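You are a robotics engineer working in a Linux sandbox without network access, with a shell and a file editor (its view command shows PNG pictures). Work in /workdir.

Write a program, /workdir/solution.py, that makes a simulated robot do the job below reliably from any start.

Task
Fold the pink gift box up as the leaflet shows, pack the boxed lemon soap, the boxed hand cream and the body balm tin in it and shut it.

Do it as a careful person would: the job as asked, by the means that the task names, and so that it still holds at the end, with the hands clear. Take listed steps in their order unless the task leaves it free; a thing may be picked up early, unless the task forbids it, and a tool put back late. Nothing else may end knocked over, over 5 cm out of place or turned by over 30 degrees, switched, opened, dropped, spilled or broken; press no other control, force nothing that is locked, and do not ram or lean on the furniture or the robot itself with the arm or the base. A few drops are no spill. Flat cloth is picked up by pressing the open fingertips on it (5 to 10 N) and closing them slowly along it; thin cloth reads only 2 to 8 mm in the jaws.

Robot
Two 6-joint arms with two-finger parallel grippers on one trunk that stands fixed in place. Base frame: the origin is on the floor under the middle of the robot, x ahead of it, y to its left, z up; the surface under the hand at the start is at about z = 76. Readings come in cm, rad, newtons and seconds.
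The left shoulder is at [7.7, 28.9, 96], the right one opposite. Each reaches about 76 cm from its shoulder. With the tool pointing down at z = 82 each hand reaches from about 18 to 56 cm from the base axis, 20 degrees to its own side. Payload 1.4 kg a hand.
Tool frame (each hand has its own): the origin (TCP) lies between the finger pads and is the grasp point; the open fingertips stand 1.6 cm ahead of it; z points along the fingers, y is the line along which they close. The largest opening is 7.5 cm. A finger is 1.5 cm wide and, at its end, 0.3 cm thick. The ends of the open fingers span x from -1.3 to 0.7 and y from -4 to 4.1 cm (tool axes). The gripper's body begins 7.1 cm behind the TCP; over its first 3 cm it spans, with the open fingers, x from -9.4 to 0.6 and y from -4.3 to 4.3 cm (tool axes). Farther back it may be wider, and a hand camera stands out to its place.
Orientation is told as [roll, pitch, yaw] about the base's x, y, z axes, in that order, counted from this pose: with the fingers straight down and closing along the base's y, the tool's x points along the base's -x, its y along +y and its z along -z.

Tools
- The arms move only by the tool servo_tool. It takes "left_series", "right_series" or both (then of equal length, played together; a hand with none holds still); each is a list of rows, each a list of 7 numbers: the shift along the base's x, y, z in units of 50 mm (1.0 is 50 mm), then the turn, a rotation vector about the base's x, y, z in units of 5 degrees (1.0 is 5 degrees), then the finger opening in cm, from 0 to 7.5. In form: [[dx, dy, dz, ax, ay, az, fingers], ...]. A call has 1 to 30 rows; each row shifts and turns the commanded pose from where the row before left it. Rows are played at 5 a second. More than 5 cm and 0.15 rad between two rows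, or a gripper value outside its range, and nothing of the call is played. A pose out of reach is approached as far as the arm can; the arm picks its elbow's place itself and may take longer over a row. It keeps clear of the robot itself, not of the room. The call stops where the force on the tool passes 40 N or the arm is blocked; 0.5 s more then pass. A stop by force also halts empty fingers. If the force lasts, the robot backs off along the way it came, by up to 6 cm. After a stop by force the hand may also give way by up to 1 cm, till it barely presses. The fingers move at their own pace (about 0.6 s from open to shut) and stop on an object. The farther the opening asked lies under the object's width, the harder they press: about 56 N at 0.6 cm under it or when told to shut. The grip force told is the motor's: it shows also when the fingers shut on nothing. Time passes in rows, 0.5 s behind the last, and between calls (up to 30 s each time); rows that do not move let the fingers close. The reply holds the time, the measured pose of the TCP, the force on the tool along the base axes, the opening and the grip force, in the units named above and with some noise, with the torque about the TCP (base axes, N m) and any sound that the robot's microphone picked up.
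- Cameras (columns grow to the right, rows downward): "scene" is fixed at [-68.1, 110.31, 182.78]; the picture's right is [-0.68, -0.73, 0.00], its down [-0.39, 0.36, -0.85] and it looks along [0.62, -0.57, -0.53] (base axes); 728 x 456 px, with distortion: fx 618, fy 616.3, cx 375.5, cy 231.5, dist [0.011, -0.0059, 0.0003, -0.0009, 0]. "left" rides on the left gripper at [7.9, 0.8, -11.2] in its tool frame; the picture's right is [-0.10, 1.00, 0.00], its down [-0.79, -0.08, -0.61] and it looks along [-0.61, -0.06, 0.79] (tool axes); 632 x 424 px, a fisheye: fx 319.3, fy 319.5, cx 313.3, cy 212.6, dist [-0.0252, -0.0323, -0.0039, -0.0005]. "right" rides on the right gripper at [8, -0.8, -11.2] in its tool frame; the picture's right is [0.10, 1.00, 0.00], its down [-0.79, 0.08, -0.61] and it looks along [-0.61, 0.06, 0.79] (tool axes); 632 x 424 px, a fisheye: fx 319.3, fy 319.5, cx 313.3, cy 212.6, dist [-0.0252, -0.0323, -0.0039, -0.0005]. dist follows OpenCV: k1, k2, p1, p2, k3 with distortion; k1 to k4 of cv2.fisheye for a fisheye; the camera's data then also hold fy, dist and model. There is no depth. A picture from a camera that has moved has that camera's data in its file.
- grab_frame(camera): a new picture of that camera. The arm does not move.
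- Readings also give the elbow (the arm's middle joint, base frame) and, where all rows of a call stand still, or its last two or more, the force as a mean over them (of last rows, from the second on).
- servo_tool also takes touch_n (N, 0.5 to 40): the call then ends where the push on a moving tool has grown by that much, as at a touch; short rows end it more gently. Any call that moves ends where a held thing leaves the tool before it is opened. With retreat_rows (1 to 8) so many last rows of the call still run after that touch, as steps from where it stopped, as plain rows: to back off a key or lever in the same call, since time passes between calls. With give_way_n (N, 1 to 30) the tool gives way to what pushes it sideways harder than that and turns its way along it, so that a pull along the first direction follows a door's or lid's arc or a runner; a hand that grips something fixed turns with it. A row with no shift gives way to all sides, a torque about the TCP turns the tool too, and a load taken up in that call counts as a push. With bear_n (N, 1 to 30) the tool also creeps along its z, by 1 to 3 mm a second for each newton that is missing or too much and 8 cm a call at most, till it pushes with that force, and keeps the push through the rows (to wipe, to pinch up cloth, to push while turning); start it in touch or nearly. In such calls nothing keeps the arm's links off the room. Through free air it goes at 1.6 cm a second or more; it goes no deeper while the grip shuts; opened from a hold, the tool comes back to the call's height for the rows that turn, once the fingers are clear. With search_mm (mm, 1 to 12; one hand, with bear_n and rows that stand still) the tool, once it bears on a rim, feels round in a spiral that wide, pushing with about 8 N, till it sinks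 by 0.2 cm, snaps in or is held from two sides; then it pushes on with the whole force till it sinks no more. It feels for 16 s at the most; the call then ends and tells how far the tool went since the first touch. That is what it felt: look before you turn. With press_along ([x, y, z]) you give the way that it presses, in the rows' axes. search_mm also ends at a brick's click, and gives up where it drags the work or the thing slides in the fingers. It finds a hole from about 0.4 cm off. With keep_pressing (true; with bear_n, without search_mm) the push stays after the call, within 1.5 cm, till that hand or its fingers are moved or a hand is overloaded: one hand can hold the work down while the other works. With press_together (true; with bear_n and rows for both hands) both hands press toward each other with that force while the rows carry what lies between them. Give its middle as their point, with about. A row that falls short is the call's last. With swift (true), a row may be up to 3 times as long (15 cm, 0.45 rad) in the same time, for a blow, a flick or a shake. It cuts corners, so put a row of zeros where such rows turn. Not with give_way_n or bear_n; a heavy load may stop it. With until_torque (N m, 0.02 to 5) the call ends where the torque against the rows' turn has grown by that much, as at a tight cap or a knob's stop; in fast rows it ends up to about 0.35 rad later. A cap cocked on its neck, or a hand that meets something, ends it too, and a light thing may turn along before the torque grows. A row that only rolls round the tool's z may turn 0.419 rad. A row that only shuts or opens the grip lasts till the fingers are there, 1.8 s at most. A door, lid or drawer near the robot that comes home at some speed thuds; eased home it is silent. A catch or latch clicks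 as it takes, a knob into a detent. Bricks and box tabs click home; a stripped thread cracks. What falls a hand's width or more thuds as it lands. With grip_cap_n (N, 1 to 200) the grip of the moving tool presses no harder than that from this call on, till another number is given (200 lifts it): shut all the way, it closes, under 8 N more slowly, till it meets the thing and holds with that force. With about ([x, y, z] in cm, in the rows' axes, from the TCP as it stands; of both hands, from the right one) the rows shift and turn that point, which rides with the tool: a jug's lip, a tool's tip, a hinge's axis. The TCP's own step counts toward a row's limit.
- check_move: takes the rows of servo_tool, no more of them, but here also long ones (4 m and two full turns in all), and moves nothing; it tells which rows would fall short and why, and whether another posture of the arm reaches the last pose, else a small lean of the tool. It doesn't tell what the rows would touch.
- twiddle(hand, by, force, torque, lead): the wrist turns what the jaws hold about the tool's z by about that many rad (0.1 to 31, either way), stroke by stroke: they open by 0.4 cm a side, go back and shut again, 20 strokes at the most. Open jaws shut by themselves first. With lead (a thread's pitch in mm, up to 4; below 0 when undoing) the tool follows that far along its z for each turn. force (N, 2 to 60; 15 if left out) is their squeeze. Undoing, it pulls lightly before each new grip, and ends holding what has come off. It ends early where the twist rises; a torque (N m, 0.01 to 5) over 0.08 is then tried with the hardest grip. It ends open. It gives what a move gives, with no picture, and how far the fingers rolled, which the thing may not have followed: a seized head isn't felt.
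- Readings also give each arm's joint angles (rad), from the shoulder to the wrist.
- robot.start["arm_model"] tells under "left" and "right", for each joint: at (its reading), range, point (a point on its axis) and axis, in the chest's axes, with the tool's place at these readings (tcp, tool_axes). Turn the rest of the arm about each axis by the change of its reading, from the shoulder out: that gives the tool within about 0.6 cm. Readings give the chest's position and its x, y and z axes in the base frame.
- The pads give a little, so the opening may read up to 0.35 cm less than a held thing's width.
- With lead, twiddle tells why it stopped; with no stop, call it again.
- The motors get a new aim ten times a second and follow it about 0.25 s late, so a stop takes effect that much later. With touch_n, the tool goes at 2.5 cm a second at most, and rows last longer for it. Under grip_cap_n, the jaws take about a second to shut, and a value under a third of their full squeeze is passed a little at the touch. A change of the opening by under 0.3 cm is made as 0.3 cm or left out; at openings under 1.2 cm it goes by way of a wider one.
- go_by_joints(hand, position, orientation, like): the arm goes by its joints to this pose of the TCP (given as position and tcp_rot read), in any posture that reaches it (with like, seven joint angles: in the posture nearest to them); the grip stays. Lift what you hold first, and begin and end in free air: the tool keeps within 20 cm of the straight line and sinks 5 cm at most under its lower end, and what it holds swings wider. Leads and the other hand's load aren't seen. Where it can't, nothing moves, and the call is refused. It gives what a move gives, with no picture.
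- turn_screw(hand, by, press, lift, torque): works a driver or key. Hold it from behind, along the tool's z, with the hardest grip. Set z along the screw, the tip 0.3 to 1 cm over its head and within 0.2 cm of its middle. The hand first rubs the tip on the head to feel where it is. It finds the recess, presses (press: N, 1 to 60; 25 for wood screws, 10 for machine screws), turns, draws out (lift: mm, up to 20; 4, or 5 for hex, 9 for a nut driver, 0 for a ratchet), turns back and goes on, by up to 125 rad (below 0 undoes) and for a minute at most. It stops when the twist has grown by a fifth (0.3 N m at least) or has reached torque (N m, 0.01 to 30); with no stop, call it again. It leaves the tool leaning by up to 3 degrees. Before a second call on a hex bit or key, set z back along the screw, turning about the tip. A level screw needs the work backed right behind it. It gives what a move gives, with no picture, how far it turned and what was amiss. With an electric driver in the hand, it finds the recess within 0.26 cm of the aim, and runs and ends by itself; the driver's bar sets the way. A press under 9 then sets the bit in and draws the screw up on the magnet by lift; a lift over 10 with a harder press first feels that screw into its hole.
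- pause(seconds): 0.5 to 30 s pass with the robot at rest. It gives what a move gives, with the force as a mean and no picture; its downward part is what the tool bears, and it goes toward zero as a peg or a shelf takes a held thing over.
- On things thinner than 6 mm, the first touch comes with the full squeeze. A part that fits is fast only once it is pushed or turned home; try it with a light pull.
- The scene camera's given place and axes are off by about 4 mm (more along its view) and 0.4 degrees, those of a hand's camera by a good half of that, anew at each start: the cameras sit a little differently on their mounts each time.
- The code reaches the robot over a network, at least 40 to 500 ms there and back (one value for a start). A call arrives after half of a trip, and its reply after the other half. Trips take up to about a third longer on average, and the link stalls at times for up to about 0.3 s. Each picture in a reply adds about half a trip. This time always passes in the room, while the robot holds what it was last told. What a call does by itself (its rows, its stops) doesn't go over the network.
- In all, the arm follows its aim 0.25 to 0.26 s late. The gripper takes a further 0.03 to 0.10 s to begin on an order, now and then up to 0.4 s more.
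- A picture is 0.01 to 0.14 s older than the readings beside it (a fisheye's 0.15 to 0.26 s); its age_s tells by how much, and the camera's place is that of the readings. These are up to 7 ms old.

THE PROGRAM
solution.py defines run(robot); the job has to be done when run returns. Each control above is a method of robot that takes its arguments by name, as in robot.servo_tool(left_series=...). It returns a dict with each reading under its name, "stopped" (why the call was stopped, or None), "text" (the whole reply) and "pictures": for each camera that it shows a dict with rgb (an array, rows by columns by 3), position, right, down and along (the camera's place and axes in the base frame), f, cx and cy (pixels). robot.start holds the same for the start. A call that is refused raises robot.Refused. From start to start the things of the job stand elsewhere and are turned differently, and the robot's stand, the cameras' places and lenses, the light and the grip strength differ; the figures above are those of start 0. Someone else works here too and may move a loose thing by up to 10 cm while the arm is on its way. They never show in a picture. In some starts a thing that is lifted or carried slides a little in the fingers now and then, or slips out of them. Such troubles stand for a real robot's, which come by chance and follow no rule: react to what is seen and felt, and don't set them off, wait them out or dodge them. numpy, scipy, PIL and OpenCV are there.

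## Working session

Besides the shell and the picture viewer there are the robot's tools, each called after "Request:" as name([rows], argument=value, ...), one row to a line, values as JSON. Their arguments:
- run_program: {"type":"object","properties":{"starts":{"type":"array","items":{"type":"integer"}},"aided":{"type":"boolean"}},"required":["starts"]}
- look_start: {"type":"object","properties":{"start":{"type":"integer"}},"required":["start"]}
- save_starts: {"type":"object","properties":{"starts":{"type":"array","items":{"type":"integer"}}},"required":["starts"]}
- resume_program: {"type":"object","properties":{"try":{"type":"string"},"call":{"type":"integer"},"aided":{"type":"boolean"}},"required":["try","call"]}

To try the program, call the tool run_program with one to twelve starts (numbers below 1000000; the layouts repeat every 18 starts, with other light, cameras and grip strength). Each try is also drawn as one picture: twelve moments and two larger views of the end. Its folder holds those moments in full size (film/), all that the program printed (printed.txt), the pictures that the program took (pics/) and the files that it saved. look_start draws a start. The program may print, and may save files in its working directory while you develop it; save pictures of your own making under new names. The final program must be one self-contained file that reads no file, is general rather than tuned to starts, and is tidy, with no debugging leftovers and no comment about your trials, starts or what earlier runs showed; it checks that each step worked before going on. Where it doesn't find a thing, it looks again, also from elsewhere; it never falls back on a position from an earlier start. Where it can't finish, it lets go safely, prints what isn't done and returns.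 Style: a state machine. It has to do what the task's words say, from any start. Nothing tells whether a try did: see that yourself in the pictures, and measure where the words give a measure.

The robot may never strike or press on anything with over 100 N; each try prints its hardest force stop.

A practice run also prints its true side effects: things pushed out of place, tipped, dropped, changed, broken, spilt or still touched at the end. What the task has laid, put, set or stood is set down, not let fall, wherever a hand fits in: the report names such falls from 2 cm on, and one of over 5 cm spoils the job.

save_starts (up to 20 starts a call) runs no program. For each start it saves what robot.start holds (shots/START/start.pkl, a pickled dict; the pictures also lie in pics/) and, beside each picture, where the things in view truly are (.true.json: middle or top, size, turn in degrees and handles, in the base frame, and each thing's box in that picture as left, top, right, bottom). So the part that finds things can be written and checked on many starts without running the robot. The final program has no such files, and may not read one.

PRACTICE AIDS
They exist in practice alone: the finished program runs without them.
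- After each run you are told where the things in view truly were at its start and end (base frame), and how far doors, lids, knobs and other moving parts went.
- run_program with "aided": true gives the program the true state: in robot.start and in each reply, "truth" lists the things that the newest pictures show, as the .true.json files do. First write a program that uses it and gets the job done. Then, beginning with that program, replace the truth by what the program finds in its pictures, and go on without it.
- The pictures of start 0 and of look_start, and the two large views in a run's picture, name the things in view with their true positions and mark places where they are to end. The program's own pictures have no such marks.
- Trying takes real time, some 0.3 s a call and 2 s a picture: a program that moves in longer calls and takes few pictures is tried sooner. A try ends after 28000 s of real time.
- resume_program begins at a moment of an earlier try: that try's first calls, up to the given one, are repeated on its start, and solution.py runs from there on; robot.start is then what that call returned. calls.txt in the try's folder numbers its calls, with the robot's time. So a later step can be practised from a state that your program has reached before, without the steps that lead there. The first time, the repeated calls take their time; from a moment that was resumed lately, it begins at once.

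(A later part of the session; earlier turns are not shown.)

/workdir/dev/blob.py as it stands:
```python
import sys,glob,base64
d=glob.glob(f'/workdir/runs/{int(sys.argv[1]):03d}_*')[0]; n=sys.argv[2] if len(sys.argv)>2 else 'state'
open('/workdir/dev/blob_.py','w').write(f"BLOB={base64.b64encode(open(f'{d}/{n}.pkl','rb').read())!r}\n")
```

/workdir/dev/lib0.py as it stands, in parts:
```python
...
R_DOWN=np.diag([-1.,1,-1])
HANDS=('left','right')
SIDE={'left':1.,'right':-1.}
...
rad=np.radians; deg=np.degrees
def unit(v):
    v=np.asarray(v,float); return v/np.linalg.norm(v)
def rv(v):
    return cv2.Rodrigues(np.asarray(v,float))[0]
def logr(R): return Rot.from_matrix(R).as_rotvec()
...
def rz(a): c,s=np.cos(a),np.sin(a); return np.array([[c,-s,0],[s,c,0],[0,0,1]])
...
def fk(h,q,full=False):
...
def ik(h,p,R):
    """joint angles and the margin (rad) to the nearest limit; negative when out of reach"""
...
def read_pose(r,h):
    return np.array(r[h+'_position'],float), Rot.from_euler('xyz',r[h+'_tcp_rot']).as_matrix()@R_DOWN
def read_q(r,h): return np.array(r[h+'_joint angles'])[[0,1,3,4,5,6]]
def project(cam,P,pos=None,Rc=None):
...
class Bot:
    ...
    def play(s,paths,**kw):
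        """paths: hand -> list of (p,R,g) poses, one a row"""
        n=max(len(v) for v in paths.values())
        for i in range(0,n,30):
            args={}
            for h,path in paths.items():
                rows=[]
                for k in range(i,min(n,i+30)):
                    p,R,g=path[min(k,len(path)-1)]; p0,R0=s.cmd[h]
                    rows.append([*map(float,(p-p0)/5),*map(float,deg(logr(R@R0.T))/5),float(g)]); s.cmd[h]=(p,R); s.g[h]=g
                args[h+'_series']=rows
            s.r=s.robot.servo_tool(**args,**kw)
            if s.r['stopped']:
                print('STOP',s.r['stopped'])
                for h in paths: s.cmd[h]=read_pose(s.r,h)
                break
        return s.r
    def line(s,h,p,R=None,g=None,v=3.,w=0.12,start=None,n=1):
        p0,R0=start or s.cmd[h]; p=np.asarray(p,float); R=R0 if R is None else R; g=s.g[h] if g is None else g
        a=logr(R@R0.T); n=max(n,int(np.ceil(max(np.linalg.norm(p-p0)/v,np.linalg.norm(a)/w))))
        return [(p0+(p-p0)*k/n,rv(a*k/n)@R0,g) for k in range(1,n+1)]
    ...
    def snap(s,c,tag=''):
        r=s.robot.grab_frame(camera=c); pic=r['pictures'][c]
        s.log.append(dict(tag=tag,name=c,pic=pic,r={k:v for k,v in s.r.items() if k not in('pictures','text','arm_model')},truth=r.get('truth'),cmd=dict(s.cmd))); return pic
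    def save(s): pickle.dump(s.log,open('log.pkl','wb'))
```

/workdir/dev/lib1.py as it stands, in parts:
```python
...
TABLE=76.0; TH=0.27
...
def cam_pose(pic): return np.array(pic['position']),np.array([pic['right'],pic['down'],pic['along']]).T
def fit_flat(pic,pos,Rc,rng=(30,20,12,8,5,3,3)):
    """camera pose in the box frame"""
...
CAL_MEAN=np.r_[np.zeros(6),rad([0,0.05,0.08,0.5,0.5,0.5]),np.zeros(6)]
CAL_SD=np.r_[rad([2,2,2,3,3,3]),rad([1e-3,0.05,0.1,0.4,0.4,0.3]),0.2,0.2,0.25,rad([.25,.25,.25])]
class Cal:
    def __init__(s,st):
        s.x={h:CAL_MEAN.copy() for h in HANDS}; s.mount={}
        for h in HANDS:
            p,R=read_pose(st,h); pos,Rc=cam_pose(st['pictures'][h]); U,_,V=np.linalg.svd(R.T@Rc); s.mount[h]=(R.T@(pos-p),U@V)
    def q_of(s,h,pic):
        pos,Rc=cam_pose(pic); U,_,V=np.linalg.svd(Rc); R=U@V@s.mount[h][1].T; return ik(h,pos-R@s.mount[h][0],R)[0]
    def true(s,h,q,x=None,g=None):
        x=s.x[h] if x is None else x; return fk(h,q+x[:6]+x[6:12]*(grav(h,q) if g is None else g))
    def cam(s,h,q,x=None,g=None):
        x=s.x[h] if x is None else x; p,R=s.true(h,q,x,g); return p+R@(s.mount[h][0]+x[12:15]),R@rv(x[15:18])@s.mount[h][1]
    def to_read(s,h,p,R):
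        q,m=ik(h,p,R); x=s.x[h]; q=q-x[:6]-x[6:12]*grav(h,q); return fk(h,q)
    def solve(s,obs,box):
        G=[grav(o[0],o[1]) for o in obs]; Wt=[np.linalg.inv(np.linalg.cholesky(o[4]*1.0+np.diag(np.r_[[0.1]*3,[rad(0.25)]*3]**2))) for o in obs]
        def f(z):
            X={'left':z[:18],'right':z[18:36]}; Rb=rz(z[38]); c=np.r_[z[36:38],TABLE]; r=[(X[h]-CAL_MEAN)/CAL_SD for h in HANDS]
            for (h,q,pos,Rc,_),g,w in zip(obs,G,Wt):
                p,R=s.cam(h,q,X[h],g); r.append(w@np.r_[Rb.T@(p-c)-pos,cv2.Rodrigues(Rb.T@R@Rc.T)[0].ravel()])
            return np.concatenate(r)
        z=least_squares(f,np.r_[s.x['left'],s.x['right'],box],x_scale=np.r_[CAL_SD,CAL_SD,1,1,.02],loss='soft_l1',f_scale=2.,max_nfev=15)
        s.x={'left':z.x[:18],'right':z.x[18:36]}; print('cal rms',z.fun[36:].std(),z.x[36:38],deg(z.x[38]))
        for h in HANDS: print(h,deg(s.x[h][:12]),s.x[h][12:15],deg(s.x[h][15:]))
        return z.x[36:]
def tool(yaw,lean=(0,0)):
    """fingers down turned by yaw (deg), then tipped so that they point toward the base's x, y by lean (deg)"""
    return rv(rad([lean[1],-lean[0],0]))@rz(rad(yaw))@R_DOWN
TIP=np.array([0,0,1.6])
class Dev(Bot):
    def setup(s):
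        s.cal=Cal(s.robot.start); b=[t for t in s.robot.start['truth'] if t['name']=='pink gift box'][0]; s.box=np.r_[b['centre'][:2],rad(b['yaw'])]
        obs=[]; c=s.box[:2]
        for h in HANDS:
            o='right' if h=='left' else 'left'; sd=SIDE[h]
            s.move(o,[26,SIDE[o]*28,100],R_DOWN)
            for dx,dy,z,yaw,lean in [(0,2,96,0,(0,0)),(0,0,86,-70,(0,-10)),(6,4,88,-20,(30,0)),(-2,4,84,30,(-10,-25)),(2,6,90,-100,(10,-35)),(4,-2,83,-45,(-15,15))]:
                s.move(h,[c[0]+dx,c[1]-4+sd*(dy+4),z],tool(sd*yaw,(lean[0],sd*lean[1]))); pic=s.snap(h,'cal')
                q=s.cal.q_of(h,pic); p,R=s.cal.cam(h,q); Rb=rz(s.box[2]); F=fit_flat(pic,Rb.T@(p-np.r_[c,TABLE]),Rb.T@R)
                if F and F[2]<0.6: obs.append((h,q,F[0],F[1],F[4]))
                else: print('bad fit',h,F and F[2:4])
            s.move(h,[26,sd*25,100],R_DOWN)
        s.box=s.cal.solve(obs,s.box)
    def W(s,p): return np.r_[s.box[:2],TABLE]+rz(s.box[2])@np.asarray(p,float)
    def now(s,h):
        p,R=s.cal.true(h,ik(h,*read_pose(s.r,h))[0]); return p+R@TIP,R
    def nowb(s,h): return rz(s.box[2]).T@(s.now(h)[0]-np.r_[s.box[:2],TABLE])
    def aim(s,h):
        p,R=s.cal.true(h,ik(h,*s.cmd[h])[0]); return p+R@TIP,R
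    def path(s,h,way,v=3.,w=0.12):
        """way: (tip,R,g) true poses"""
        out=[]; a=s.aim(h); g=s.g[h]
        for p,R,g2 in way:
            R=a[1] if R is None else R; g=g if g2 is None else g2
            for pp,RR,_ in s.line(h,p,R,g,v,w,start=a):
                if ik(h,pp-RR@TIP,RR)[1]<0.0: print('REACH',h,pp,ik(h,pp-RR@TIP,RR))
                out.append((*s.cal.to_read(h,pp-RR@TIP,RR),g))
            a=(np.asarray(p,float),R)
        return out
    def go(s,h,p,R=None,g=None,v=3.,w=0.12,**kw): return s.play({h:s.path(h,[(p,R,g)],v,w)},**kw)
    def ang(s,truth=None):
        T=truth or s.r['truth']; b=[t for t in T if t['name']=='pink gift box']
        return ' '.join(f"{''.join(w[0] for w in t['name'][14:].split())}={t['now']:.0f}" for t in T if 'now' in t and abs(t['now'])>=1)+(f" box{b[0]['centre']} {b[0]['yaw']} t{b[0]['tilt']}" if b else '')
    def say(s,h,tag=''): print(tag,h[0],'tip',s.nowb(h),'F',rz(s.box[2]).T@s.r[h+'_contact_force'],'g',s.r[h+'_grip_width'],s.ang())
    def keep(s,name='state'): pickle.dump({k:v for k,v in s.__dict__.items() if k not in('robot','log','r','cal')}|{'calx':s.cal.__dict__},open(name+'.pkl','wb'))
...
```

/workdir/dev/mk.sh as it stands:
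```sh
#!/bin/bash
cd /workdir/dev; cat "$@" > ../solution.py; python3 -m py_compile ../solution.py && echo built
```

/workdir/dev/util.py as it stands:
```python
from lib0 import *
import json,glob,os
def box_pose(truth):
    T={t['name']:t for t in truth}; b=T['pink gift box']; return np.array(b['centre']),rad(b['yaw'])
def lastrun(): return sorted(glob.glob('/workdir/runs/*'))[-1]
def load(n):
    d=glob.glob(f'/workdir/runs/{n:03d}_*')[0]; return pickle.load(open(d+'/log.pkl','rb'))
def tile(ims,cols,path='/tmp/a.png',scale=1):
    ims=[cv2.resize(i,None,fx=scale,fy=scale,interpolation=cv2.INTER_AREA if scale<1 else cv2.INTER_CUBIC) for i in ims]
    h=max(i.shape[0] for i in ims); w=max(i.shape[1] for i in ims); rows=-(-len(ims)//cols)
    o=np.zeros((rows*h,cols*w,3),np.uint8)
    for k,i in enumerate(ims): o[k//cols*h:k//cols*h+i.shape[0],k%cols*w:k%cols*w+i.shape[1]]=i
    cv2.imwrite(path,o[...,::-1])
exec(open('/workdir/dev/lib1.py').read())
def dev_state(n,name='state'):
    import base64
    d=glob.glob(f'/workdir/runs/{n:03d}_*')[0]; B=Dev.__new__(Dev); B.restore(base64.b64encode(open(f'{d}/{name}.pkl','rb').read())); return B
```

View /tmp/a.png

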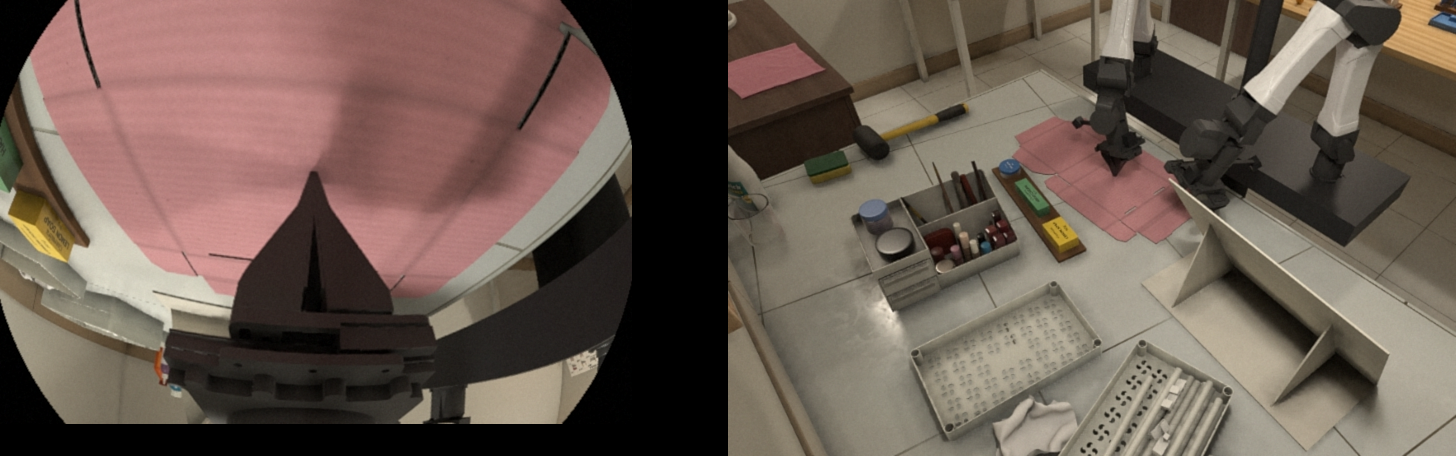

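```bash
cd /workdir/dev; python3 - <<'E'
from util import *
L=load(4)
for e in L:
    print(e['name'],e['r']['time'],[(read_pose(e['r'],h)[0]-e['cmd'][h][0],deg(logr(read_pose(e['r'],h)[1]@e['cmd'][h][1].T))) for h in HANDS], deg(read_q(e['r'],e['name'])))
E
```

```text
left 3.1 [(array([-2.31,  1.54,  0.48]), array([-0.4 , -0.92, -0.12])), (array([0.23, 0.23, 0.05]), array([-0.  , -0.17, -0.17]))] [45.09 42.63 49.27 87.09 90.3  44.98]
left 6.8 [(array([-2.03,  1.77,  0.18]), array([ 0.35, -0.13,  0.48])), (array([0.22, 0.22, 0.04]), array([-0.  , -0.11, -0.17]))] [ 50.02  42.    73.22  57.18  84.   -19.08]
left 9.9 [(array([-2.35,  1.51, -0.25]), array([ 0.48,  0.61, -0.7 ])), (array([0.21, 0.22, 0.04]), array([-0.  , -0.11, -0.17]))] [ 47.5   31.51  89.09  38.62 111.21  22.69]
left 13.5 [(array([-2.04,  1.52,  0.48]), array([ 0.23, -1.03, -0.66])), (array([0.19, 0.21, 0.03]), array([-0.  , -0.11, -0.17]))] [ 33.29  32.03 103.19  38.67  64.29  63.83]
left 18.9 [(array([-2.14,  1.57, -0.01]), array([0.4 , 0.4 , 0.11])), (array([0.2 , 0.21, 0.02]), array([-0.  , -0.11, -0.17]))] [ 40.22  10.77 115.79  22.4   70.7  -54.2 ]
left 22.1 [(array([-2.39,  3.57,  2.36]), array([-15.71, -10.31, -15.8 ])), (array([0.19, 0.21, 0.02]), array([-0.  , -0.11, -0.17]))] [ 48.19  67.72  28.88  86.12  89.38 -13.01]
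right 29.4 [(array([-2.58,  3.81,  2.36]), array([  2.88, -16.84, -15.52])), (array([-0.06, -0.1 ,  0.13]), array([ 0.34, -0.  , -0.11]))] [23.09 21.72 82.91 75.29 89.73 23.2 ]
right 33.0 [(array([-2.59,  3.81,  2.36]), array([  2.88, -16.84, -15.52])), (array([ 0.18, -0.07,  0.43]), array([ 0.01, -0.8 , -0.63]))] [ 29.79  21.89 104.28  48.13  81.82 -39.19]
right 36.2 [(array([-2.59,  3.82,  2.35]), array([  2.88, -16.84, -15.52])), (array([-0.03,  0.25, -0.32]), array([-0.25,  0.71,  0.61]))] [ 24.92  13.58 115.68  23.72 101.81   1.38]
right 39.8 [(array([-2.59,  3.82,  2.35]), array([  2.88, -16.84, -15.52])), (array([0.24, 0.11, 0.23]), array([-0.3 , -0.8 ,  0.55]))] [  6.82  28.59 109.49  48.99  64.52  34.49]
right 45.2 [(array([-2.6 ,  3.82,  2.35]), array([  2.9 , -16.72, -15.53])), (array([ 0.11,  0.08, -0.15]), array([-0.25,  0.08, -0.15]))] [  9.91   2.29 124.1   35.92  57.98 -84.91]
right 49.0 [(array([-2.6 ,  3.83,  2.35]), array([  2.9 , -16.72, -15.53])), (array([ 0.01, -0.16,  0.35]), array([ 1.18, -0.78,  0.62]))] [ 32.09  62.62  49.5   87.32  94.19 -12.78]
right 58.7 [(array([-3.03,  4.13,  2.3 ]), array([  3.1 , -16.99, -15.22])), (array([ 0.09, -0.21,  0.39]), array([ 0.79, -0.76, -0.25]))] [ 30.88   1.09 125.88  31.91  60.28 -49.1 ]
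right 62.9 [(array([-2.77,  3.92,  2.3 ]), array([-15.93,  -3.22, -15.7 ])), (array([ 0.07, -0.21,  0.37]), array([ 0.67, -0.75, -0.19]))] [ 30.88   1.09 125.88  31.91  60.22 -49.1 ]
right 65.6 [(array([-2.73,  3.9 ,  2.33]), array([ -9.51, -13.96, -15.66])), (array([ 0.07, -0.19,  0.34]), array([ 0.68, -0.71, -0.27]))] [ 30.88   1.2  125.88  31.91  60.22 -49.1 ]
right 68.3 [(array([-2.85,  3.97,  2.27]), array([-15.94,  -3.18, -15.98])), (array([ 0.06, -0.19,  0.33]), array([ 0.68, -0.71, -0.27]))] [ 30.88   1.2  125.88  31.91  60.22 -49.1 ]
left 68.3 [(array([-2.85,  3.97,  2.27]), array([-15.94,  -3.18, -15.98])), (array([ 0.06, -0.19,  0.33]), array([ 0.68, -0.71, -0.27]))] [ 35.98  -0.57 127.43  40.22  76.78 -68.18]
```

```bash
cd /workdir/dev; cat > fing.py <<'E'
from util import *
S=[]
for s in range(18):
    st=pickle.load(open(f'../shots/{s}/start.pkl','rb')); C=Cal(st)
    for h in HANDS: S.append((s,h,st['pictures'][h],C.mount[h],st[h+'_grip_width']))
M={}
for h in HANDS:
    t=np.mean([e[3][0] for e in S if e[1]==h],0); R=Rot.from_matrix([e[3][1] for e in S if e[1]==h]).mean(); M[h]=(t,R.as_matrix()); print(h,t,np.std([e[3][0] for e in S if e[1]==h],0),np.round(R.as_rotvec(),4).tolist())
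print({(e[2]['f'],e[2]['cx'],e[2]['cy']) for e in S})
def edges(p):
    xa,ya,zt,xa2,ya2,xb,xb2=p
    return [((xa,ya,zt),(xa2,ya2,-1.5),(0,1,0),np.linspace(.1,1,10)),((xb,0,zt),(xb2,0,-1.5),(-1,0,0),np.linspace(.08,1,10)),((xa,0,zt),(xa,ya,zt),(0,0,1),np.array([.35,.5,.65])),((xa,0,zt),(xb,0,zt),(0,0,1),np.array([.3,.5,.7]))]
def pts(p,w=7.5):
    P=[];T=[];N=[]
    for sg in (1,-1):
        for a,b,n,t in edges(p):
            a=np.array(a,float);b=np.array(b,float); m=np.array([1,sg,1]); P+=list((a+t[:,None]*(b-a)+[0,w/2,0])*m); T+=[unit(b-a)*m]*len(t); N+=[np.array(n)*m]*len(t)
    return np.array(P),np.array(T),np.array(N)
def measure(pic,p,t,R,r):
    P,T,N=pts(p); uv=project(pic,P,t,R); d=project(pic,P+0.05*T,t,R)-uv; n=np.c_[d[:,1],-d[:,0]]; n/=np.linalg.norm(n,axis=1)[:,None]
    n*=np.sign(((project(pic,P+0.05*N,t,R)-uv)*n).sum(1))[:,None]
    k=np.arange(-r,r+.01,0.25); Sx=uv[:,None]+k[None,:,None]*n[:,None]; V=map_coordinates(pic['rgb'].astype(np.float32).mean(2),[Sx[...,1],Sx[...,0]],order=1)
    G=np.maximum(V[:,4:]-V[:,:-4],0); kk=k[2:-2]; j=G.argmax(1); w=G**2*(np.abs(kk[None]-kk[j][:,None])<1.6); off=(w*kk).sum(1)/(w.sum(1)+1e-6)
    return uv+off[:,None]*n,n,(G.max(1)>8)
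p=np.array([0.8,0.3,1.5,1.2,1.1,-0.4,-2.2]); X=np.zeros((len(S),6))
for r in (14,9,6,4,4):
    O=[measure(e[2],p,M[e[1]][0]+x[:3],rv(x[3:])@M[e[1]][1],r) for e,x in zip(S,X)]
    def f(z):
        P=pts(z[:7])[0]; out=[]
        for e,o,x in zip(S,O,z[7:].reshape(-1,6)):
            out+=[((project(e[2],P,M[e[1]][0]+x[:3],rv(x[3:])@M[e[1]][1])-o[0])*o[1]).sum(1)*o[2]/0.3,x/np.r_[.15,.15,.15,rad([.2,.2,.2])]]
        return np.concatenate(out)
    s=least_squares(f,np.r_[p,X.ravel()],loss='soft_l1',max_nfev=12,x_scale='jac'); p=s.x[:7]; X=s.x[7:].reshape(-1,6); print(p.round(3).tolist(),np.median(np.abs(s.fun))*.3,X[:,:3].std(0),deg(X[:,3:].std(0)),X[:,:3].mean(0))
print(X[10:12])
ims=[]
for e,x in list(zip(S,X))[8:12]:
    im=cv2.resize(e[2]['rgb'][140:250,200:430],None,fx=3,fy=3,interpolation=cv2.INTER_CUBIC)
    for u in project(e[2],pts(p)[0],M[e[1]][0]+x[:3],rv(x[3:])@M[e[1]][1]): cv2.circle(im,tuple(np.round((u-[200,140]+.5)*3-.5).astype(int)),1,(0,255,0),-1)
    ims.append(im)
tile(ims,2)
E
python3 fing.py
```

```text
left [  7.96   0.77 -11.13] [0.04 0.04 0.02] [-0.4965, -0.5471, 1.6018]
right [  7.96  -0.78 -11.14] [0.04 0.04 0.02] [-0.5334, -0.4836, 1.4155]
{(319.3, 313.3, 212.6)}
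[0.799, 0.279, 1.51, 0.954, 0.787, -0.427, -2.45] 0.4803558127100805 [0.17 0.07 0.15] [0.27 0.38 0.22] [0.14 0.02 0.  ]
[0.831, 0.271, 1.511, 0.92, 0.751, -0.371, -2.587] 0.18469342122774257 [0.19 0.07 0.25] [0.28 0.38 0.22] [ 0.15  0.02 -0.05]
[0.666, 0.266, 1.543, 0.856, 0.663, -0.543, -2.792] 0.14729530690818463 [0.2  0.15 0.24] [0.22 0.1  0.13] [0.01 0.03 0.01]
[0.667, 0.269, 1.535, 0.853, 0.661, -0.545, -2.779] 0.1421346324598264 [0.2  0.14 0.24] [0.22 0.1  0.12] [0.01 0.03 0.01]
[0.666, 0.269, 1.534, 0.854, 0.659, -0.544, -2.781] 0.1386770948670784 [0.2  0.14 0.24] [0.23 0.1  0.12] [0.01 0.03 0.01]
[[-0.17 -0.05  0.39 -0.    0.   -0.  ]
 [ 0.26  0.05 -0.38  0.    0.    0.  ]]
```

View /tmp/a.png

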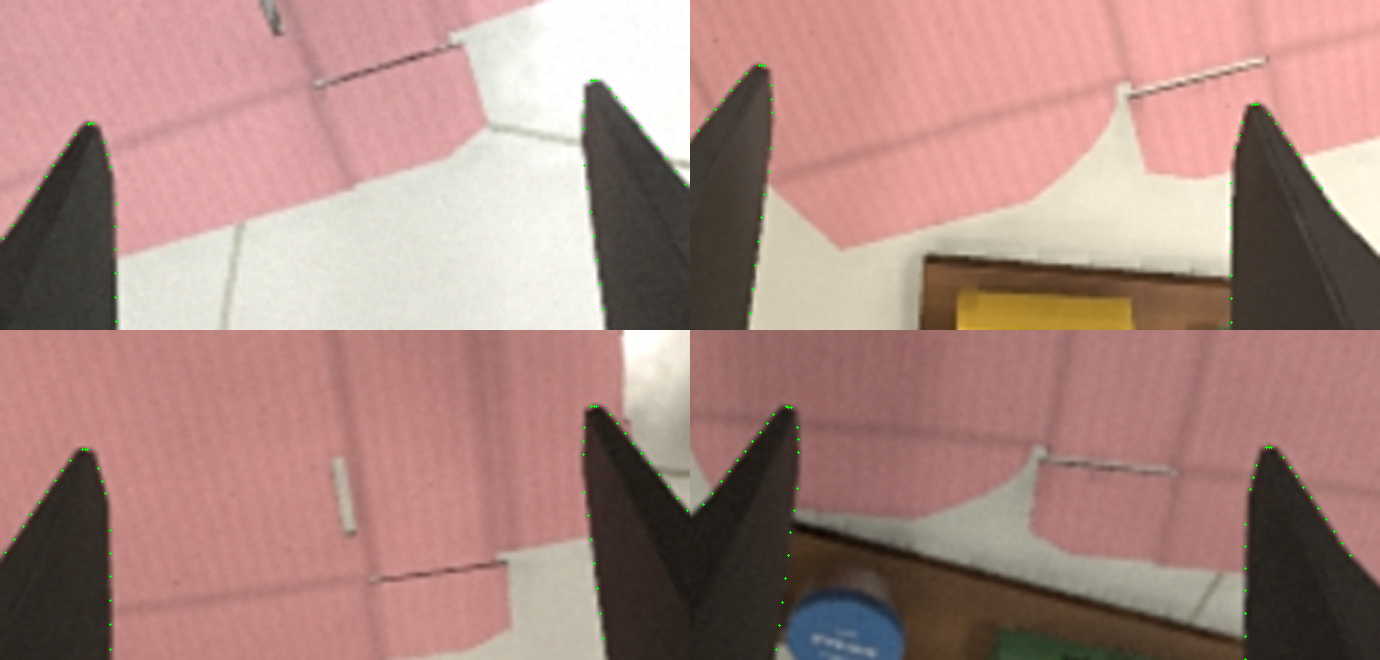

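```bash
cd /workdir/dev
python3 - <<'E'
import re
s=open('lib1.py').read()
s=s.replace('''class Cal:
    def __init__(s,st):
        s.x={h:CAL_MEAN.copy() for h in HANDS}; s.mount={}
''','''def finger_edges(w):
    P=[];T=[];N=[]
    for sg in (1,-1):
        for a,b,n,t in [((.667,.27,1.53),(.854,.66,-1.5),(0,1,0),np.linspace(.1,1,10)),((-.544,0,1.53),(-2.78,0,-1.5),(-1,0,0),np.linspace(.08,1,10)),((.667,0,1.53),(.667,.27,1.53),(0,0,1),np.array([.35,.5,.65])),((.667,0,1.53),(-.544,0,1.53),(0,0,1),np.array([.3,.5,.7]))]:
            a=np.array(a);b=np.array(b); m=np.array([1,sg,1]); P+=list((a+t[:,None]*(b-a)+[0,w/2,0])*m); T+=[unit(b-a)*m]*len(t); N+=[np.array(n)*m]*len(t)
    return np.array(P),np.array(T),np.array(N)
MOUNT_SD=np.r_[.22,.2,.25,rad([.22,.22,.22])]
def fit_mount(pics,t0,R0,w=7.5):
    P,T,N=finger_edges(w); x=np.zeros(6); gray=[p['rgb'].astype(np.float32).mean(2) for p in pics]; pic=pics[0]
    for r in (20,14,9,6,4,4):
        t,R=t0+x[:3],rv(x[3:])@R0; uv=project(pic,P,t,R); d=project(pic,P+0.05*T,t,R)-uv; n=np.c_[d[:,1],-d[:,0]]; n/=np.linalg.norm(n,axis=1)[:,None]
        n*=np.sign(((project(pic,P+0.05*N,t,R)-uv)*n).sum(1))[:,None]
        k=np.arange(-r,r+.01,0.25); S=uv[:,None]+k[None,:,None]*n[:,None]; V=np.mean([map_coordinates(g,[S[...,1],S[...,0]],order=1) for g in gray],0)
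        G=np.maximum(V[:,4:]-V[:,:-4],0); kk=k[2:-2]; j=G.argmax(1); wt=G**2*(np.abs(kk[None]-kk[j][:,None])<1.6); obs=uv+((wt*kk).sum(1)/(wt.sum(1)+1e-6))[:,None]*n
        s=least_squares(lambda x:np.r_[((project(pic,P,t0+x[:3],rv(x[3:])@R0)-obs)*n).sum(1)/0.3,x/MOUNT_SD],x,loss='soft_l1',x_scale=MOUNT_SD); x=s.x
    return x,np.linalg.inv(s.jac.T@s.jac),np.median(np.abs(s.fun))*0.3
class Cal:
    def __init__(s,st):
        s.x={h:CAL_MEAN.copy() for h in HANDS}; s.mount={}; s.seen={}
''')
s=s.replace("r=[(X[h]-CAL_MEAN)/CAL_SD for h in HANDS]","r=[((X[h]-CAL_MEAN)/CAL_SD)[:12] for h in HANDS]+[s.seen[h][1]@(X[h][12:]-s.seen[h][0]) for h in HANDS]")
a=s.index("    def setup(s):"); b=s.index("    def W(s,p)")
s=s[:a]+'''    def setup(s):
        s.cal=Cal(s.robot.start); b=[t for t in s.robot.start['truth'] if t['name']=='pink gift box'][0]; s.box=np.r_[b['centre'][:2],rad(b['yaw'])]
        obs=[]; c=s.box[:2]
        for h in HANDS:
            o='right' if h=='left' else 'left'; sd=SIDE[h]; pics=[]
            s.fly(o,[28,SIDE[o]*22,96],R_DOWN)
            for x,y,z,yaw,lean in [(33,6,92,0,(8,0)),(33,4,84,-70,(0,-10)),(40,6,86,-20,(30,0)),(31,6,82,30,(-5,-25)),(35,10,88,-100,(10,-35)),(34,6,81,-45,(-15,15)),(26,8,86,-100,(0,-5))]:
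                s.fly(h,[x,c[1]-4+sd*(y+2),z],tool(sd*yaw,(lean[0],sd*lean[1]))); pic=s.snap(h,'cal'); pics.append(pic)
                if len(pics)==1:
                    p,R=read_pose(s.r,h); pos,Rc=cam_pose(pic); U,_,V=np.linalg.svd(R.T@Rc); s.cal.mount[h]=(R.T@(pos-p),U@V)
                q=s.cal.q_of(h,pic); p,R=s.cal.cam(h,q); Rb=rz(s.box[2]); F=fit_flat(pic,Rb.T@(p-np.r_[c,TABLE]),Rb.T@R)
                if F and F[2]<0.6: obs.append((h,q,F[0],F[1],F[4]))
                else: print('bad fit',h,F and F[2:4])
            x,C,e=fit_mount(pics,*s.cal.mount[h]); s.cal.seen[h]=(x,np.linalg.inv(np.linalg.cholesky(C))); s.cal.x[h][12:]=x; print('mount',x[:3],deg(x[3:]),e)
        s.fly(h,[28,sd*22,96],R_DOWN)
        s.box=s.cal.solve(obs,s.box)
    def flight(s,h,p,R,g=None,v=4.,w=0.14):
        """free move: straight where that stays in reach, else by the joints"""
        p=np.asarray(p,float); g=s.g[h] if g is None else g
        end=s.cal.to_read(h,p-R@TIP,R); q1,m=ik(h,*end)
        if m<0.01: print('REACH',h,p,deg(q1),m); raise RuntimeError('reach')
        path=s.line(h,*end,g,v,w); q0,m0=ik(h,*s.cmd[h])
        Q=[ik(h,a,b) for a,b,_ in path]
        if min(m for _,m in Q)>min(0.02,m0-1e-3) and np.abs(np.diff([q0]+[q for q,_ in Q],axis=0)).max()<0.35: return path
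        for n in range(len(path),200):
            path=[(*fk(h,q0+(q1-q0)*k/n),g) for k in range(n+1)]
            if all(np.linalg.norm(a[0]-b[0])<=v and np.linalg.norm(logr(a[1]@b[1].T))<=w for a,b in zip(path,path[1:])): return path[1:]
    def fly(s,h,p,R,g=None,**kw): return s.play({h:s.flight(h,p,R,g)},**kw)
'''+s[b:]
s=s.replace("TIP=np.array([0,0,1.6])","TIP=np.array([0,0,1.55])")
open('lib1.py','w').write(s)
s=open('lib0.py').read()
s=s.replace('''            if s.r['stopped']:
''','''            for l in s.r['text'].split('\\n'):
                if not l.startswith(('left_','right_','time','chest','left joints','right joints')): print('TEXT',l)
            for h in paths:
                e=read_pose(s.r,h)[0]-s.cmd[h][0]
                if np.linalg.norm(e)>2.5: print('OFF',h,e)
            if s.r['stopped']:
''')
open('lib0.py','w').write(s)
E
cat > e3.py <<'E'
def run(robot):
    B=Dev(robot); B.setup(); B.keep(); print('T',B.r['time']); W=B.W; y0=deg(B.box[2])-180
    Rr=tool(y0+90,(0,20))
    B.fly('right',W([1,3,5]),Rr,0); B.go('right',W([1,3,1]),v=1)
    for z in (0.3,-0.3,-1): B.go('right',W([1,3,z]),v=0.5); B.say('right',z)
    Rl=tool(y0,(0,-20))
    d=Rl[:,1]*3.75
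    def say(t): print(t,B.nowb('left')+rz(B.box[2]).T@B.now('left')[1][:,1]*3.75,rz(B.box[2]).T@B.r['left_contact_force'],B.ang())
    B.fly('left',W([0,-21,4])-d,Rl,7.5); 
    for z in (0.6,0,-0.4): B.go('left',W([0,-21,z])-d,v=0.5); say(z)
    B.snap('left')
    for y in (-20,-19.5,-19,-18.5): B.go('left',W([0,y,-0.2])-d,v=0.5); say(y)
    B.snap('left')
    for z in (0.3,0.6,1,1.5,2): B.go('left',W([0,-18.5,z])-d,v=0.5); say(z)
    B.snap('left');B.snap('right');B.snap('scene')
    B.save()
E
./mk.sh lib0.py lib1.py e3.py
```

```text
built
```

Request:
run_program(starts=[5], aided=true)

```text
start 5: the program crashed; ended at 17 s after 11 calls; force stops 0; side effects: none; picture: runs/006_start5/film.png
truly, at the start (base frame, cm): pink gift box middle [35.7, -5.3, 76.1], turned -178.0 degrees; boxed lemon soap middle [58.9, 0.0, 78.3], turned -98.0 degrees; pink gift box inside top [35.7, -5.4, 76.3], turned -178.0 degrees; boxed hand cream middle [56.5, -13.8, 78.3], turned -98.0 degrees; body balm tin middle [54.4, -26.2, 78.2], turned -100.0 degrees; pink gift box right front ear middle [23.5, 5.5, 76.1], turned to -0.0 degrees (shut 90.0, open 0.0); pink gift box back wall middle [36.2, -16.5, 76.1], turned to -0.0 degrees (shut 90.0, open 0.0); pink gift box lid middle [36.6, -27.2, 76.1], turned to 0.0 degrees (shut 90.0, open 0.0); pink gift box front wall middle [35.2, 6.0, 76.1], turned to -0.0 degrees (shut 90.0, open 0.0); pink gift box wall top middle [35.1, 8.8, 76.1], turned to -0.0 degrees (shut 90.0, open 0.0); pink gift box right side middle [24.0, -5.8, 76.1], turned to 0.0 degrees (shut 90.0, open 0.0); pink gift box right lid wing middle [26.0, -28.0, 76.1], turned to 0.0 degrees (shut 90.0, open 0.0); pink gift box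 right back ear middle [24.5, -16.9, 76.1], turned to 0.0 degrees (shut 90.0, open 0.0); pink gift box inner wall middle [35.0, 11.7, 76.1], turned to -0.0 degrees (shut 90.0, open 0.0); pink gift box left lid wing middle [47.3, -27.0, 76.1], turned to 0.0 degrees (shut 90.0, open 0.0); pink gift box left back ear middle [47.9, -15.9, 76.1], turned to 0.0 degrees (shut 90.0, open 0.0)
truly, at the end (base frame, cm): pink gift box middle [35.7, -5.3, 76.1], turned -178.0 degrees; boxed lemon soap middle [58.9, 0.0, 78.3], turned -98.0 degrees; pink gift box inside top [35.7, -5.4, 76.3], turned -178.0 degrees; boxed hand cream middle [56.5, -13.8, 78.3], turned -98.0 degrees; body balm tin middle [54.4, -26.2, 78.2], turned -100.0 degrees; pink gift box front wall middle [35.2, 6.0, 76.1], turned to -0.0 degrees (shut 90.0, open 0.0); pink gift box wall top middle [35.1, 8.8, 76.1], turned to -0.0 degrees (shut 90.0, open 0.0); pink gift box inner wall middle [35.0, 11.7, 76.1], turned to -0.0 degrees (shut 90.0, open 0.0); pink gift box right front ear middle [23.5, 5.5, 76.1], turned to -0.0 degrees (shut 90.0, open 0.0); pink gift box left front ear middle [46.9, 6.5, 76.1], turned to -0.0 degrees (shut 90.0, open 0.0); pink gift box right side middle [24.0, -5.8, 76.1], turned to 0.0 degrees (shut 90.0, open 0.0); pink gift box left side middle [47.4, -4.8, 76.1], turned to 0.0 degrees (shut 90.0, open 0.0); pink gift box right lid wing middle [26.0, -28.0, 76.1], turned to 0.0 degrees (shut 90.0, open 0.0); pink gift box right back ear middle [24.5, -16.9, 76.1], turned to 0.0 degrees (shut 90.0, open 0.0); pink gift box back wall middle [36.2, -16.5, 76.1], turned to -0.0 degrees (shut 90.0, open 0.0); pink gift box lid middle [36.6, -27.2, 76.1], turned to 0.0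 degrees (shut 90.0, open 0.0)
truly, parts that move: pink gift box right front ear turns from 90 (shut) to 0 (open) degrees: -0 at the start, -0 to -0 on the way, -0 at the end; pink gift box back wall turns from 90 (shut) to 0 (open) degrees: -0 at the start, -0 to -0 on the way, -0 at the end; pink gift box lid turns from 90 (shut) to 0 (open) degrees: 0 at the start, 0 to 0 on the way, 0 at the end; pink gift box front wall turns from 90 (shut) to 0 (open) degrees: -0 at the start, -0 to -0 on the way, -0 at the end; pink gift box wall top turns from 90 (shut) to 0 (open) degrees: -0 at the start, -0 to -0 on the way, -0 at the end; pink gift box right side turns from 90 (shut) to 0 (open) degrees: 0 at the start, 0 to 0 on the way, 0 at the end; pink gift box right lid wing turns from 90 (shut) to 0 (open) degrees: 0 at the start, 0 to 0 on the way, 0 at the end; pink gift box right back ear turns from 90 (shut) to 0 (open) degrees: 0 at the start, 0 to 0 on the way, 0 at the end
REACH left [34.  -1.3 81. ] [ 47.54  81.29  14.1  105.14  89.08   2.37] -0.2990345041655984
Traceback (most recent call last):
  File "solution.py", line 243, in run
    B=Dev(robot); B.setup(); B.keep(); print('T',B.r['time']); W=B.W; y0=deg(B.box[2])-180
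                  ~~~~~~~^^
  File "solution.py", line 196, in setup
    s.fly(h,[x,c[1]-4+sd*(y+2),z],tool(sd*yaw,(lean[0],sd*lean[1]))); pic=s.snap(h,'cal'); pics.append(pic)
    ~~~~~^^^^^^^^^^^^^^^^^^^^^^^^^^^^^^^^^^^^^^^^^^^^^^^^^^^^^^^^^^^
  File "solution.py", line 216, in fly
    def fly(s,h,p,R,g=None,**kw): return s.play({h:s.flight(h,p,R,g)},**kw)
                                                   ~~~~~~~~^^^^^^^^^
  File "solution.py", line 209, in flight
    if m<0.01: print('REACH',h,p,deg(q1),m); raise RuntimeError('reach')
                                             ^^^^^^^^^^^^^^^^^^^^^^^^^^^
RuntimeError: reach
```

```bash
cd /workdir/dev; python3 - <<'E'
from util import *
def ok(p,R): return ik('left',np.array(p)-R@TIP,R)[1]>0.04
for yaw in (0,-90,90,-150):
  print('yaw',yaw,' per cell: lean-x range | lean-y range')
  for x in (16,22,30,38,44,50):
    row=[]
    for y in (20,10,0,-10,-20):
        a=[l for l in range(-70,71,5) if ok([x,y,77.5],tool(yaw,(l,0)))]; b=[l for l in range(-70,71,5) if ok([x,y,77.5],tool(yaw,(0,l)))]
        row.append((f'{a[0]:3d}..{a[-1]:3d}' if a else '   --   ')+'|'+(f'{b[0]:3d}..{b[-1]:3d}' if b else '   --   '))
    print(x,'   '.join(row))
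E
```

```text
yaw 0  per cell: lean-x range | lean-y range
16 -70.. 55|-70.. 70   -65.. 60|-70.. 50   -55.. 65|-60.. 35   -45.. 70|-65.. 20    -5.. 70|-70..  0
22 -60.. 35|-70.. 65   -55.. 70|-70.. 50   -45.. 70|-70.. 30   -30.. 70|-70.. 15    10.. 70|-70.. -5
30 -45.. 45|-70.. 60   -40.. 70|-70.. 40   -30.. 70|-70.. 25   -10.. 70|-70.. 10    25.. 70|-70..-15
38 -30.. 65|-70.. 50   -25.. 70|-70.. 35   -15.. 70|-70.. 15     5.. 70|-70.. -5    40.. 70|-70..-30
44 -15.. 65|-70.. 45   -10.. 70|-70.. 25     0.. 70|-70..  0    20.. 70|-70..-20    55.. 70|-70..-45
50  -5.. 70|-70.. 25     0.. 70|-70..  0    15.. 70|-70..-20    35.. 70|-70..-45    65.. 70|-70..-70
yaw -90  per cell: lean-x range | lean-y range
16 -70.. 70|-55.. 70   -65.. 70|-40.. 50   -55.. 70|-60.. 30   -40.. 70|-70.. 15      --   |-70..-10
22 -60.. 70|-60.. 70   -50.. 70|-70.. 50   -45.. 70|-70.. 30   -25.. 70|-70.. 10      --   |-70..-10
30 -45.. 65|-65.. 65   -40.. 70|-70.. 45   -30.. 70|-70.. 25   -10.. 70|-70..  5    60.. 70|-70..-20
38 -30.. 60|-65.. 55   -25.. 70|-70.. 35   -15.. 70|-70.. 15    10.. 70|-70..-10    65.. 70|-70..-30
44 -20.. 65|-70.. 45   -15.. 70|-70.. 25     0.. 70|-70..  5    25.. 70|-70..-20      --   |-70..-40
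50 -10.. 70|-70.. 35    -5.. 70|-70.. 10    10.. 70|-70..-15    35.. 70|-70..-35      --   |-70..-55
yaw 90  per cell: lean-x range | lean-y range
16 -70.. 70|-70.. -5   -70..-50|-65..-65      --   |   --         --   |   --         --   |   --   
22 -60.. 15|-70..  5   -60..-40|-70..-35      --   |   --         --   |   --         --   |   --   
30 -45.. 30|-70.. 15   -45..-25|-70..-15      --   |   --         --   |   --         --   |   --   
38 -35.. 55|-70.. 25   -30.. 65|-70.. -5      --   |   --         --   |   --         --   |   --   
44 -25.. 60|-70.. 30   -20.. 65|-70..  5    70.. 70|   --         --   |   --         --   |   --   
50 -15.. 65|-70.. 35   -10.. 70|-70.. 10    60.. 70|-50..-20    70.. 70|   --         --   |   --   
yaw -150  per cell: lean-x range | lean-y range
16 -25.. 70|-10.. 70   -45.. 70|-30.. 55   -55.. 70|-55.. 35   -45.. 70|-65.. 20     0.. 40|-70..  0
22 -15.. 70|-10.. 70   -40.. 70|-45.. 50   -45.. 70|-60.. 35   -35.. 70|-70.. 15    10.. 60|-70.. -5
30  10.. 40|  5.. 65   -25.. 70|-35.. 45   -35.. 70|-70.. 30   -20.. 70|-70.. 10    25.. 70|-70..-10
38    --   | 20.. 60   -10.. 60|-10.. 40   -25.. 70|-70.. 25    -5.. 70|-70..  5    40.. 70|-70..-20
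44    --   | 30.. 55    10.. 45|  5.. 35   -15.. 65|-70.. 15    10.. 70|-70.. -5    55.. 70|-70..-30
50    --   | 40.. 45      --   | 15.. 25     0.. 55|-70..  0    20.. 65|-70..-20      --   |-70..-40
```

```bash
cd /workdir/dev; cat > mock.py <<'E'
"""dry run of a resumed experiment: perfect arm, checks row limits and reach"""
import sys,runpy,pickle,base64,os,numpy as np
from scipy.spatial.transform import Rotation as Rot
os.chdir('/tmp'); G=runpy.run_path('/workdir/solution.py'); G=G['run'].__globals__
class M:
    class Refused(Exception): pass
    def __init__(s):
        d=pickle.loads(base64.b64decode(G['BLOB'])); s.c=dict(d['cmd']); s.g=dict(d['g']); s.n=0; s.start=s.rep()
    def rep(s):
        r={'stopped':None,'text':'time','time':0,'truth':[],'pictures':{}}
        for h,(p,R) in s.c.items():
            r[h+'_position']=list(p); r[h+'_tcp_rot']=list(Rot.from_matrix(R@G['R_DOWN']).as_euler('xyz')); r[h+'_contact_force']=np.zeros(3); r[h+'_grip_width']=s.g[h]; r[h+'_gripper_force']=0; r[h+'_moment']=np.zeros(3)
            r[h+'_joint angles']=list(np.insert(G['ik'](h,p,R)[0],2,0))
        return r
    def servo_tool(s,**k):
        s.n+=1
        for h in ('left','right'):
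            for row in k.get(h+'_series',[]):
                row=np.array(row); assert np.linalg.norm(row[:3])<=1.0001 and np.linalg.norm(row[3:6])*5<=8.6,row
                p,R=s.c[h]; s.c[h]=(p+5*row[:3],Rot.from_rotvec(np.radians(5*row[3:6])).as_matrix()@R); s.g[h]=row[6]
                q,m=G['ik'](h,*s.c[h])
                if m<0.005: print('!!MOCK reach',s.n,h,s.c[h][0],np.degrees(q),m,file=sys.stderr)
        return s.rep()
    def pause(s,seconds): return s.rep()
    def grab_frame(s,camera): return {'pictures':{camera:None},'truth':[]}
m=M(); so=sys.stdout; sys.stdout=open('/tmp/mock.out','w')
try: G['run'](m)
finally: sys.stdout.flush(); sys.stdout=so; os.system('grep REACH /tmp/mock.out | head -5')
print('mock ok',m.n,'calls')
E
sed -i 's/(34,6,81,-45,(-15,15))/(32,8,81,-45,(-10,5))/' lib1.py
python3 - <<'E'
from util import *
for h in HANDS:
  sd=SIDE[h]
  for x,y,z,yaw,lean in [(33,6,92,0,(8,0)),(33,4,84,-70,(0,-10)),(40,6,86,-20,(30,0)),(31,6,82,30,(-5,-25)),(35,10,88,-100,(10,-35)),(32,8,81,-45,(-10,5)),(26,8,86,-100,(0,-5))]:
    R=tool(sd*yaw,(lean[0],sd*lean[1])); print(round(ik(h,np.array([x,-9.3+sd*(y+2),z])-R@TIP,R)[1],2),end=' ')
E
./mk.sh lib0.py lib1.py e3.py
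```

```text
0.3 0.59 0.86 0.87 0.94 0.26 0.61 0.5 0.76 0.92 0.85 0.47 0.57 0.68 built
```

Request:
run_program(starts=[5], aided=true)

```text
start 5: the program ran to its end; ended at 81 s after 54 calls; force stops 0; side effects: gb box is still touched; picture: runs/007_start5/film.png
truly, at the start (base frame, cm): pink gift box middle [35.7, -5.3, 76.1], turned -178.0 degrees; boxed lemon soap middle [58.9, 0.0, 78.3], turned -98.0 degrees; pink gift box inside top [35.7, -5.4, 76.3], turned -178.0 degrees; boxed hand cream middle [56.5, -13.8, 78.3], turned -98.0 degrees; body balm tin middle [54.4, -26.2, 78.2], turned -100.0 degrees; pink gift box right front ear middle [23.5, 5.5, 76.1], turned to -0.0 degrees (shut 90.0, open 0.0); pink gift box back wall middle [36.2, -16.5, 76.1], turned to -0.0 degrees (shut 90.0, open 0.0); pink gift box lid middle [36.6, -27.2, 76.1], turned to 0.0 degrees (shut 90.0, open 0.0); pink gift box front wall middle [35.2, 6.0, 76.1], turned to -0.0 degrees (shut 90.0, open 0.0); pink gift box wall top middle [35.1, 8.8, 76.1], turned to -0.0 degrees (shut 90.0, open 0.0); pink gift box right side middle [24.0, -5.8, 76.1], turned to 0.0 degrees (shut 90.0, open 0.0); pink gift box right lid wing middle [26.0, -28.0, 76.1], turned to 0.0 degrees (shut 90.0, open 0.0); pink gift box right back ear middle [24.5, -16.9, 76.1], turned to 0.0 degrees (shut 90.0, open 0.0); pink gift box inner wall middle [35.0, 11.7, 76.1], turned to -0.0 degrees (shut 90.0, open 0.0); pink gift box left lid wing middle [47.3, -27.0, 76.1], turned to 0.0 degrees (shut 90.0, open 0.0); pink gift box left back ear middle [47.9, -15.9, 76.1], turned to 0.0 degrees (shut 90.0, open 0.0)
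truly, at the end (base frame, cm): pink gift box middle [35.7, -5.3, 76.1], turned -178.0 degrees; boxed lemon soap middle [58.9, 0.0, 78.3], turned -98.0 degrees; pink gift box inside top [35.7, -5.4, 76.3], turned -178.0 degrees; boxed hand cream middle [56.5, -13.8, 78.3], turned -98.0 degrees; body balm tin middle [54.4, -26.2, 78.2], turned -100.0 degrees; pink gift box inner wall middle [35.0, 11.7, 76.2], turned to -0.0 degrees (shut 90.0, open 0.0); pink gift box wall top middle [35.1, 8.8, 76.2], turned to -0.0 degrees (shut 90.0, open 0.0); pink gift box front wall middle [35.2, 6.0, 76.2], turned to 0.0 degrees (shut 90.0, open 0.0); pink gift box back wall middle [36.2, -16.5, 76.1], turned to 0.0 degrees (shut 90.0, open 0.0); pink gift box right side middle [24.0, -5.8, 76.1], turned to 0.0 degrees (shut 90.0, open 0.0); pink gift box left side middle [47.4, -4.8, 76.1], turned to 0.0 degrees (shut 90.0, open 0.0); pink gift box left front ear middle [46.9, 6.5, 76.2], turned to -0.0 degrees (shut 90.0, open 0.0); pink gift box right front ear middle [23.5, 5.5, 76.2], turned to -0.0 degrees (shut 90.0, open 0.0); pink gift box right back ear middle [24.5, -16.9, 76.2], turned to 0.0 degrees (shut 90.0, open 0.0); pink gift box left back ear middle [47.9, -15.9, 76.2], turned to 0.0 degrees (shut 90.0, open 0.0); pink gift box lid middle [36.6, -27.2, 76.1], turned to -0.0 degrees (shut 90.0, open 0.0)
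truly, parts that move: pink gift box right front ear turns from 90 (shut) to 0 (open) degrees: -0 at the start, -0 to -0 on the way, -0 at the end; pink gift box back wall turns from 90 (shut) to 0 (open) degrees: -0 at the start, -0 to -0 on the way, 0 at the end; pink gift box lid turns from 90 (shut) to 0 (open) degrees: 0 at the start, 0 to 0 on the way, -0 at the end; pink gift box front wall turns from 90 (shut) to 0 (open) degrees: -0 at the start, -0 to -0 on the way, 0 at the end; pink gift box wall top turns from 90 (shut) to 0 (open) degrees: -0 at the start, -0 to -0 on the way, -0 at the end; pink gift box right side turns from 90 (shut) to 0 (open) degrees: 0 at the start, 0 to 0 on the way, 0 at the end; pink gift box right lid wing turns from 90 (shut) to 0 (open) degrees: 0 at the start, 0 to 0 on the way, 0 at the end; pink gift box right back ear turns from 90 (shut) to 0 (open) degrees: 0 at the start, 0 to 0 on the way, 0 at the end
mount [-0.2  -0.07  0.38] [-0.26  0.14 -0.23] 0.17740363736934217
mount [ 0.23  0.01 -0.4 ] [0.09 0.12 0.04] 0.12265456355162926
cal rms 0.6980413410122626 [35.27 -4.84] -176.85893066756378
left [-0.93 -0.16  0.05  1.94 -0.29 -0.9   0.    0.06  0.07  0.41  0.53  0.5 ] [-0.23 -0.03  0.35] [-0.15  0.32 -0.13]
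right [ 1.2  -0.87  0.16 -0.52  0.41 -3.42  0.    0.05  0.08  0.48  0.27  0.5 ] [ 0.22 -0.02 -0.39] [-0.02  0.12 -0.04]
T 52.4
0.3 r tip [0.64 2.92 0.69] F [-0.74  1.04  1.6 ] g 0.0  box[35.7, -5.3, 76.1] -178.0 t0
-0.3 r tip [0.66 2.93 0.64] F [1.36 1.13 6.  ] g 0.0  box[35.7, -5.3, 76.1] -178.0 t0
-1 r tip [0.67 2.92 0.6 ] F [2.48 3.17 9.8 ] g 0.0  box[35.7, -5.3, 76.1] -178.0 t0
0.6 [ -0.18 -21.25   1.3 ] [ 0.59 -0.23  3.5 ]  box[35.7, -5.3, 76.1] -178.0 t0
0 [ -0.2  -21.21   0.74] [ 1.16 -0.76  3.7 ]  box[35.7, -5.3, 76.1] -178.0 t0
-0.4 [ -0.16 -21.23   0.31] [1.31 0.23 2.7 ]  box[35.7, -5.3, 76.1] -178.0 t0
-20 [  0.16 -20.54   0.01] [ 3.51 -1.79  3.2 ]  box[35.7, -5.3, 76.1] -178.0 t0
-19.5 [  0.12 -20.05   0.01] [ 0.23 -1.31  1.3 ]  box[35.7, -5.3, 76.1] -178.0 t0
-19 [  0.13 -19.81   0.01] [ 2.21 -1.62  2.1 ]  box[35.7, -5.3, 76.1] -178.0 t0
-18.5 [  0.07 -19.52   0.02] [ 2.36 -2.53  1.8 ]  box[35.7, -5.3, 76.1] -178.0 t0
0.3 [ -0.06 -19.1    0.18] [ 0.23 -1.31 -0.7 ]  box[35.7, -5.3, 76.1] -178.0 t0
0.6 [ -0.01 -19.1    0.2 ] [-0.71 -0.16 -1.  ]  box[35.7, -5.3, 76.1] -178.0 t0
1 [  0.08 -19.14   0.35] [ 0.08 -0.4  -0.7 ]  box[35.7, -5.3, 76.1] -178.0 t0
1.5 [  0.2 -19.1   0.8] [-0.08  0.31 -1.4 ]  box[35.7, -5.3, 76.1] -178.0 t0
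2 [  0.2  -19.06   1.34] [ 0.98 -0.45 -2.7 ]  box[35.7, -5.3, 76.1] -178.0 t0
```

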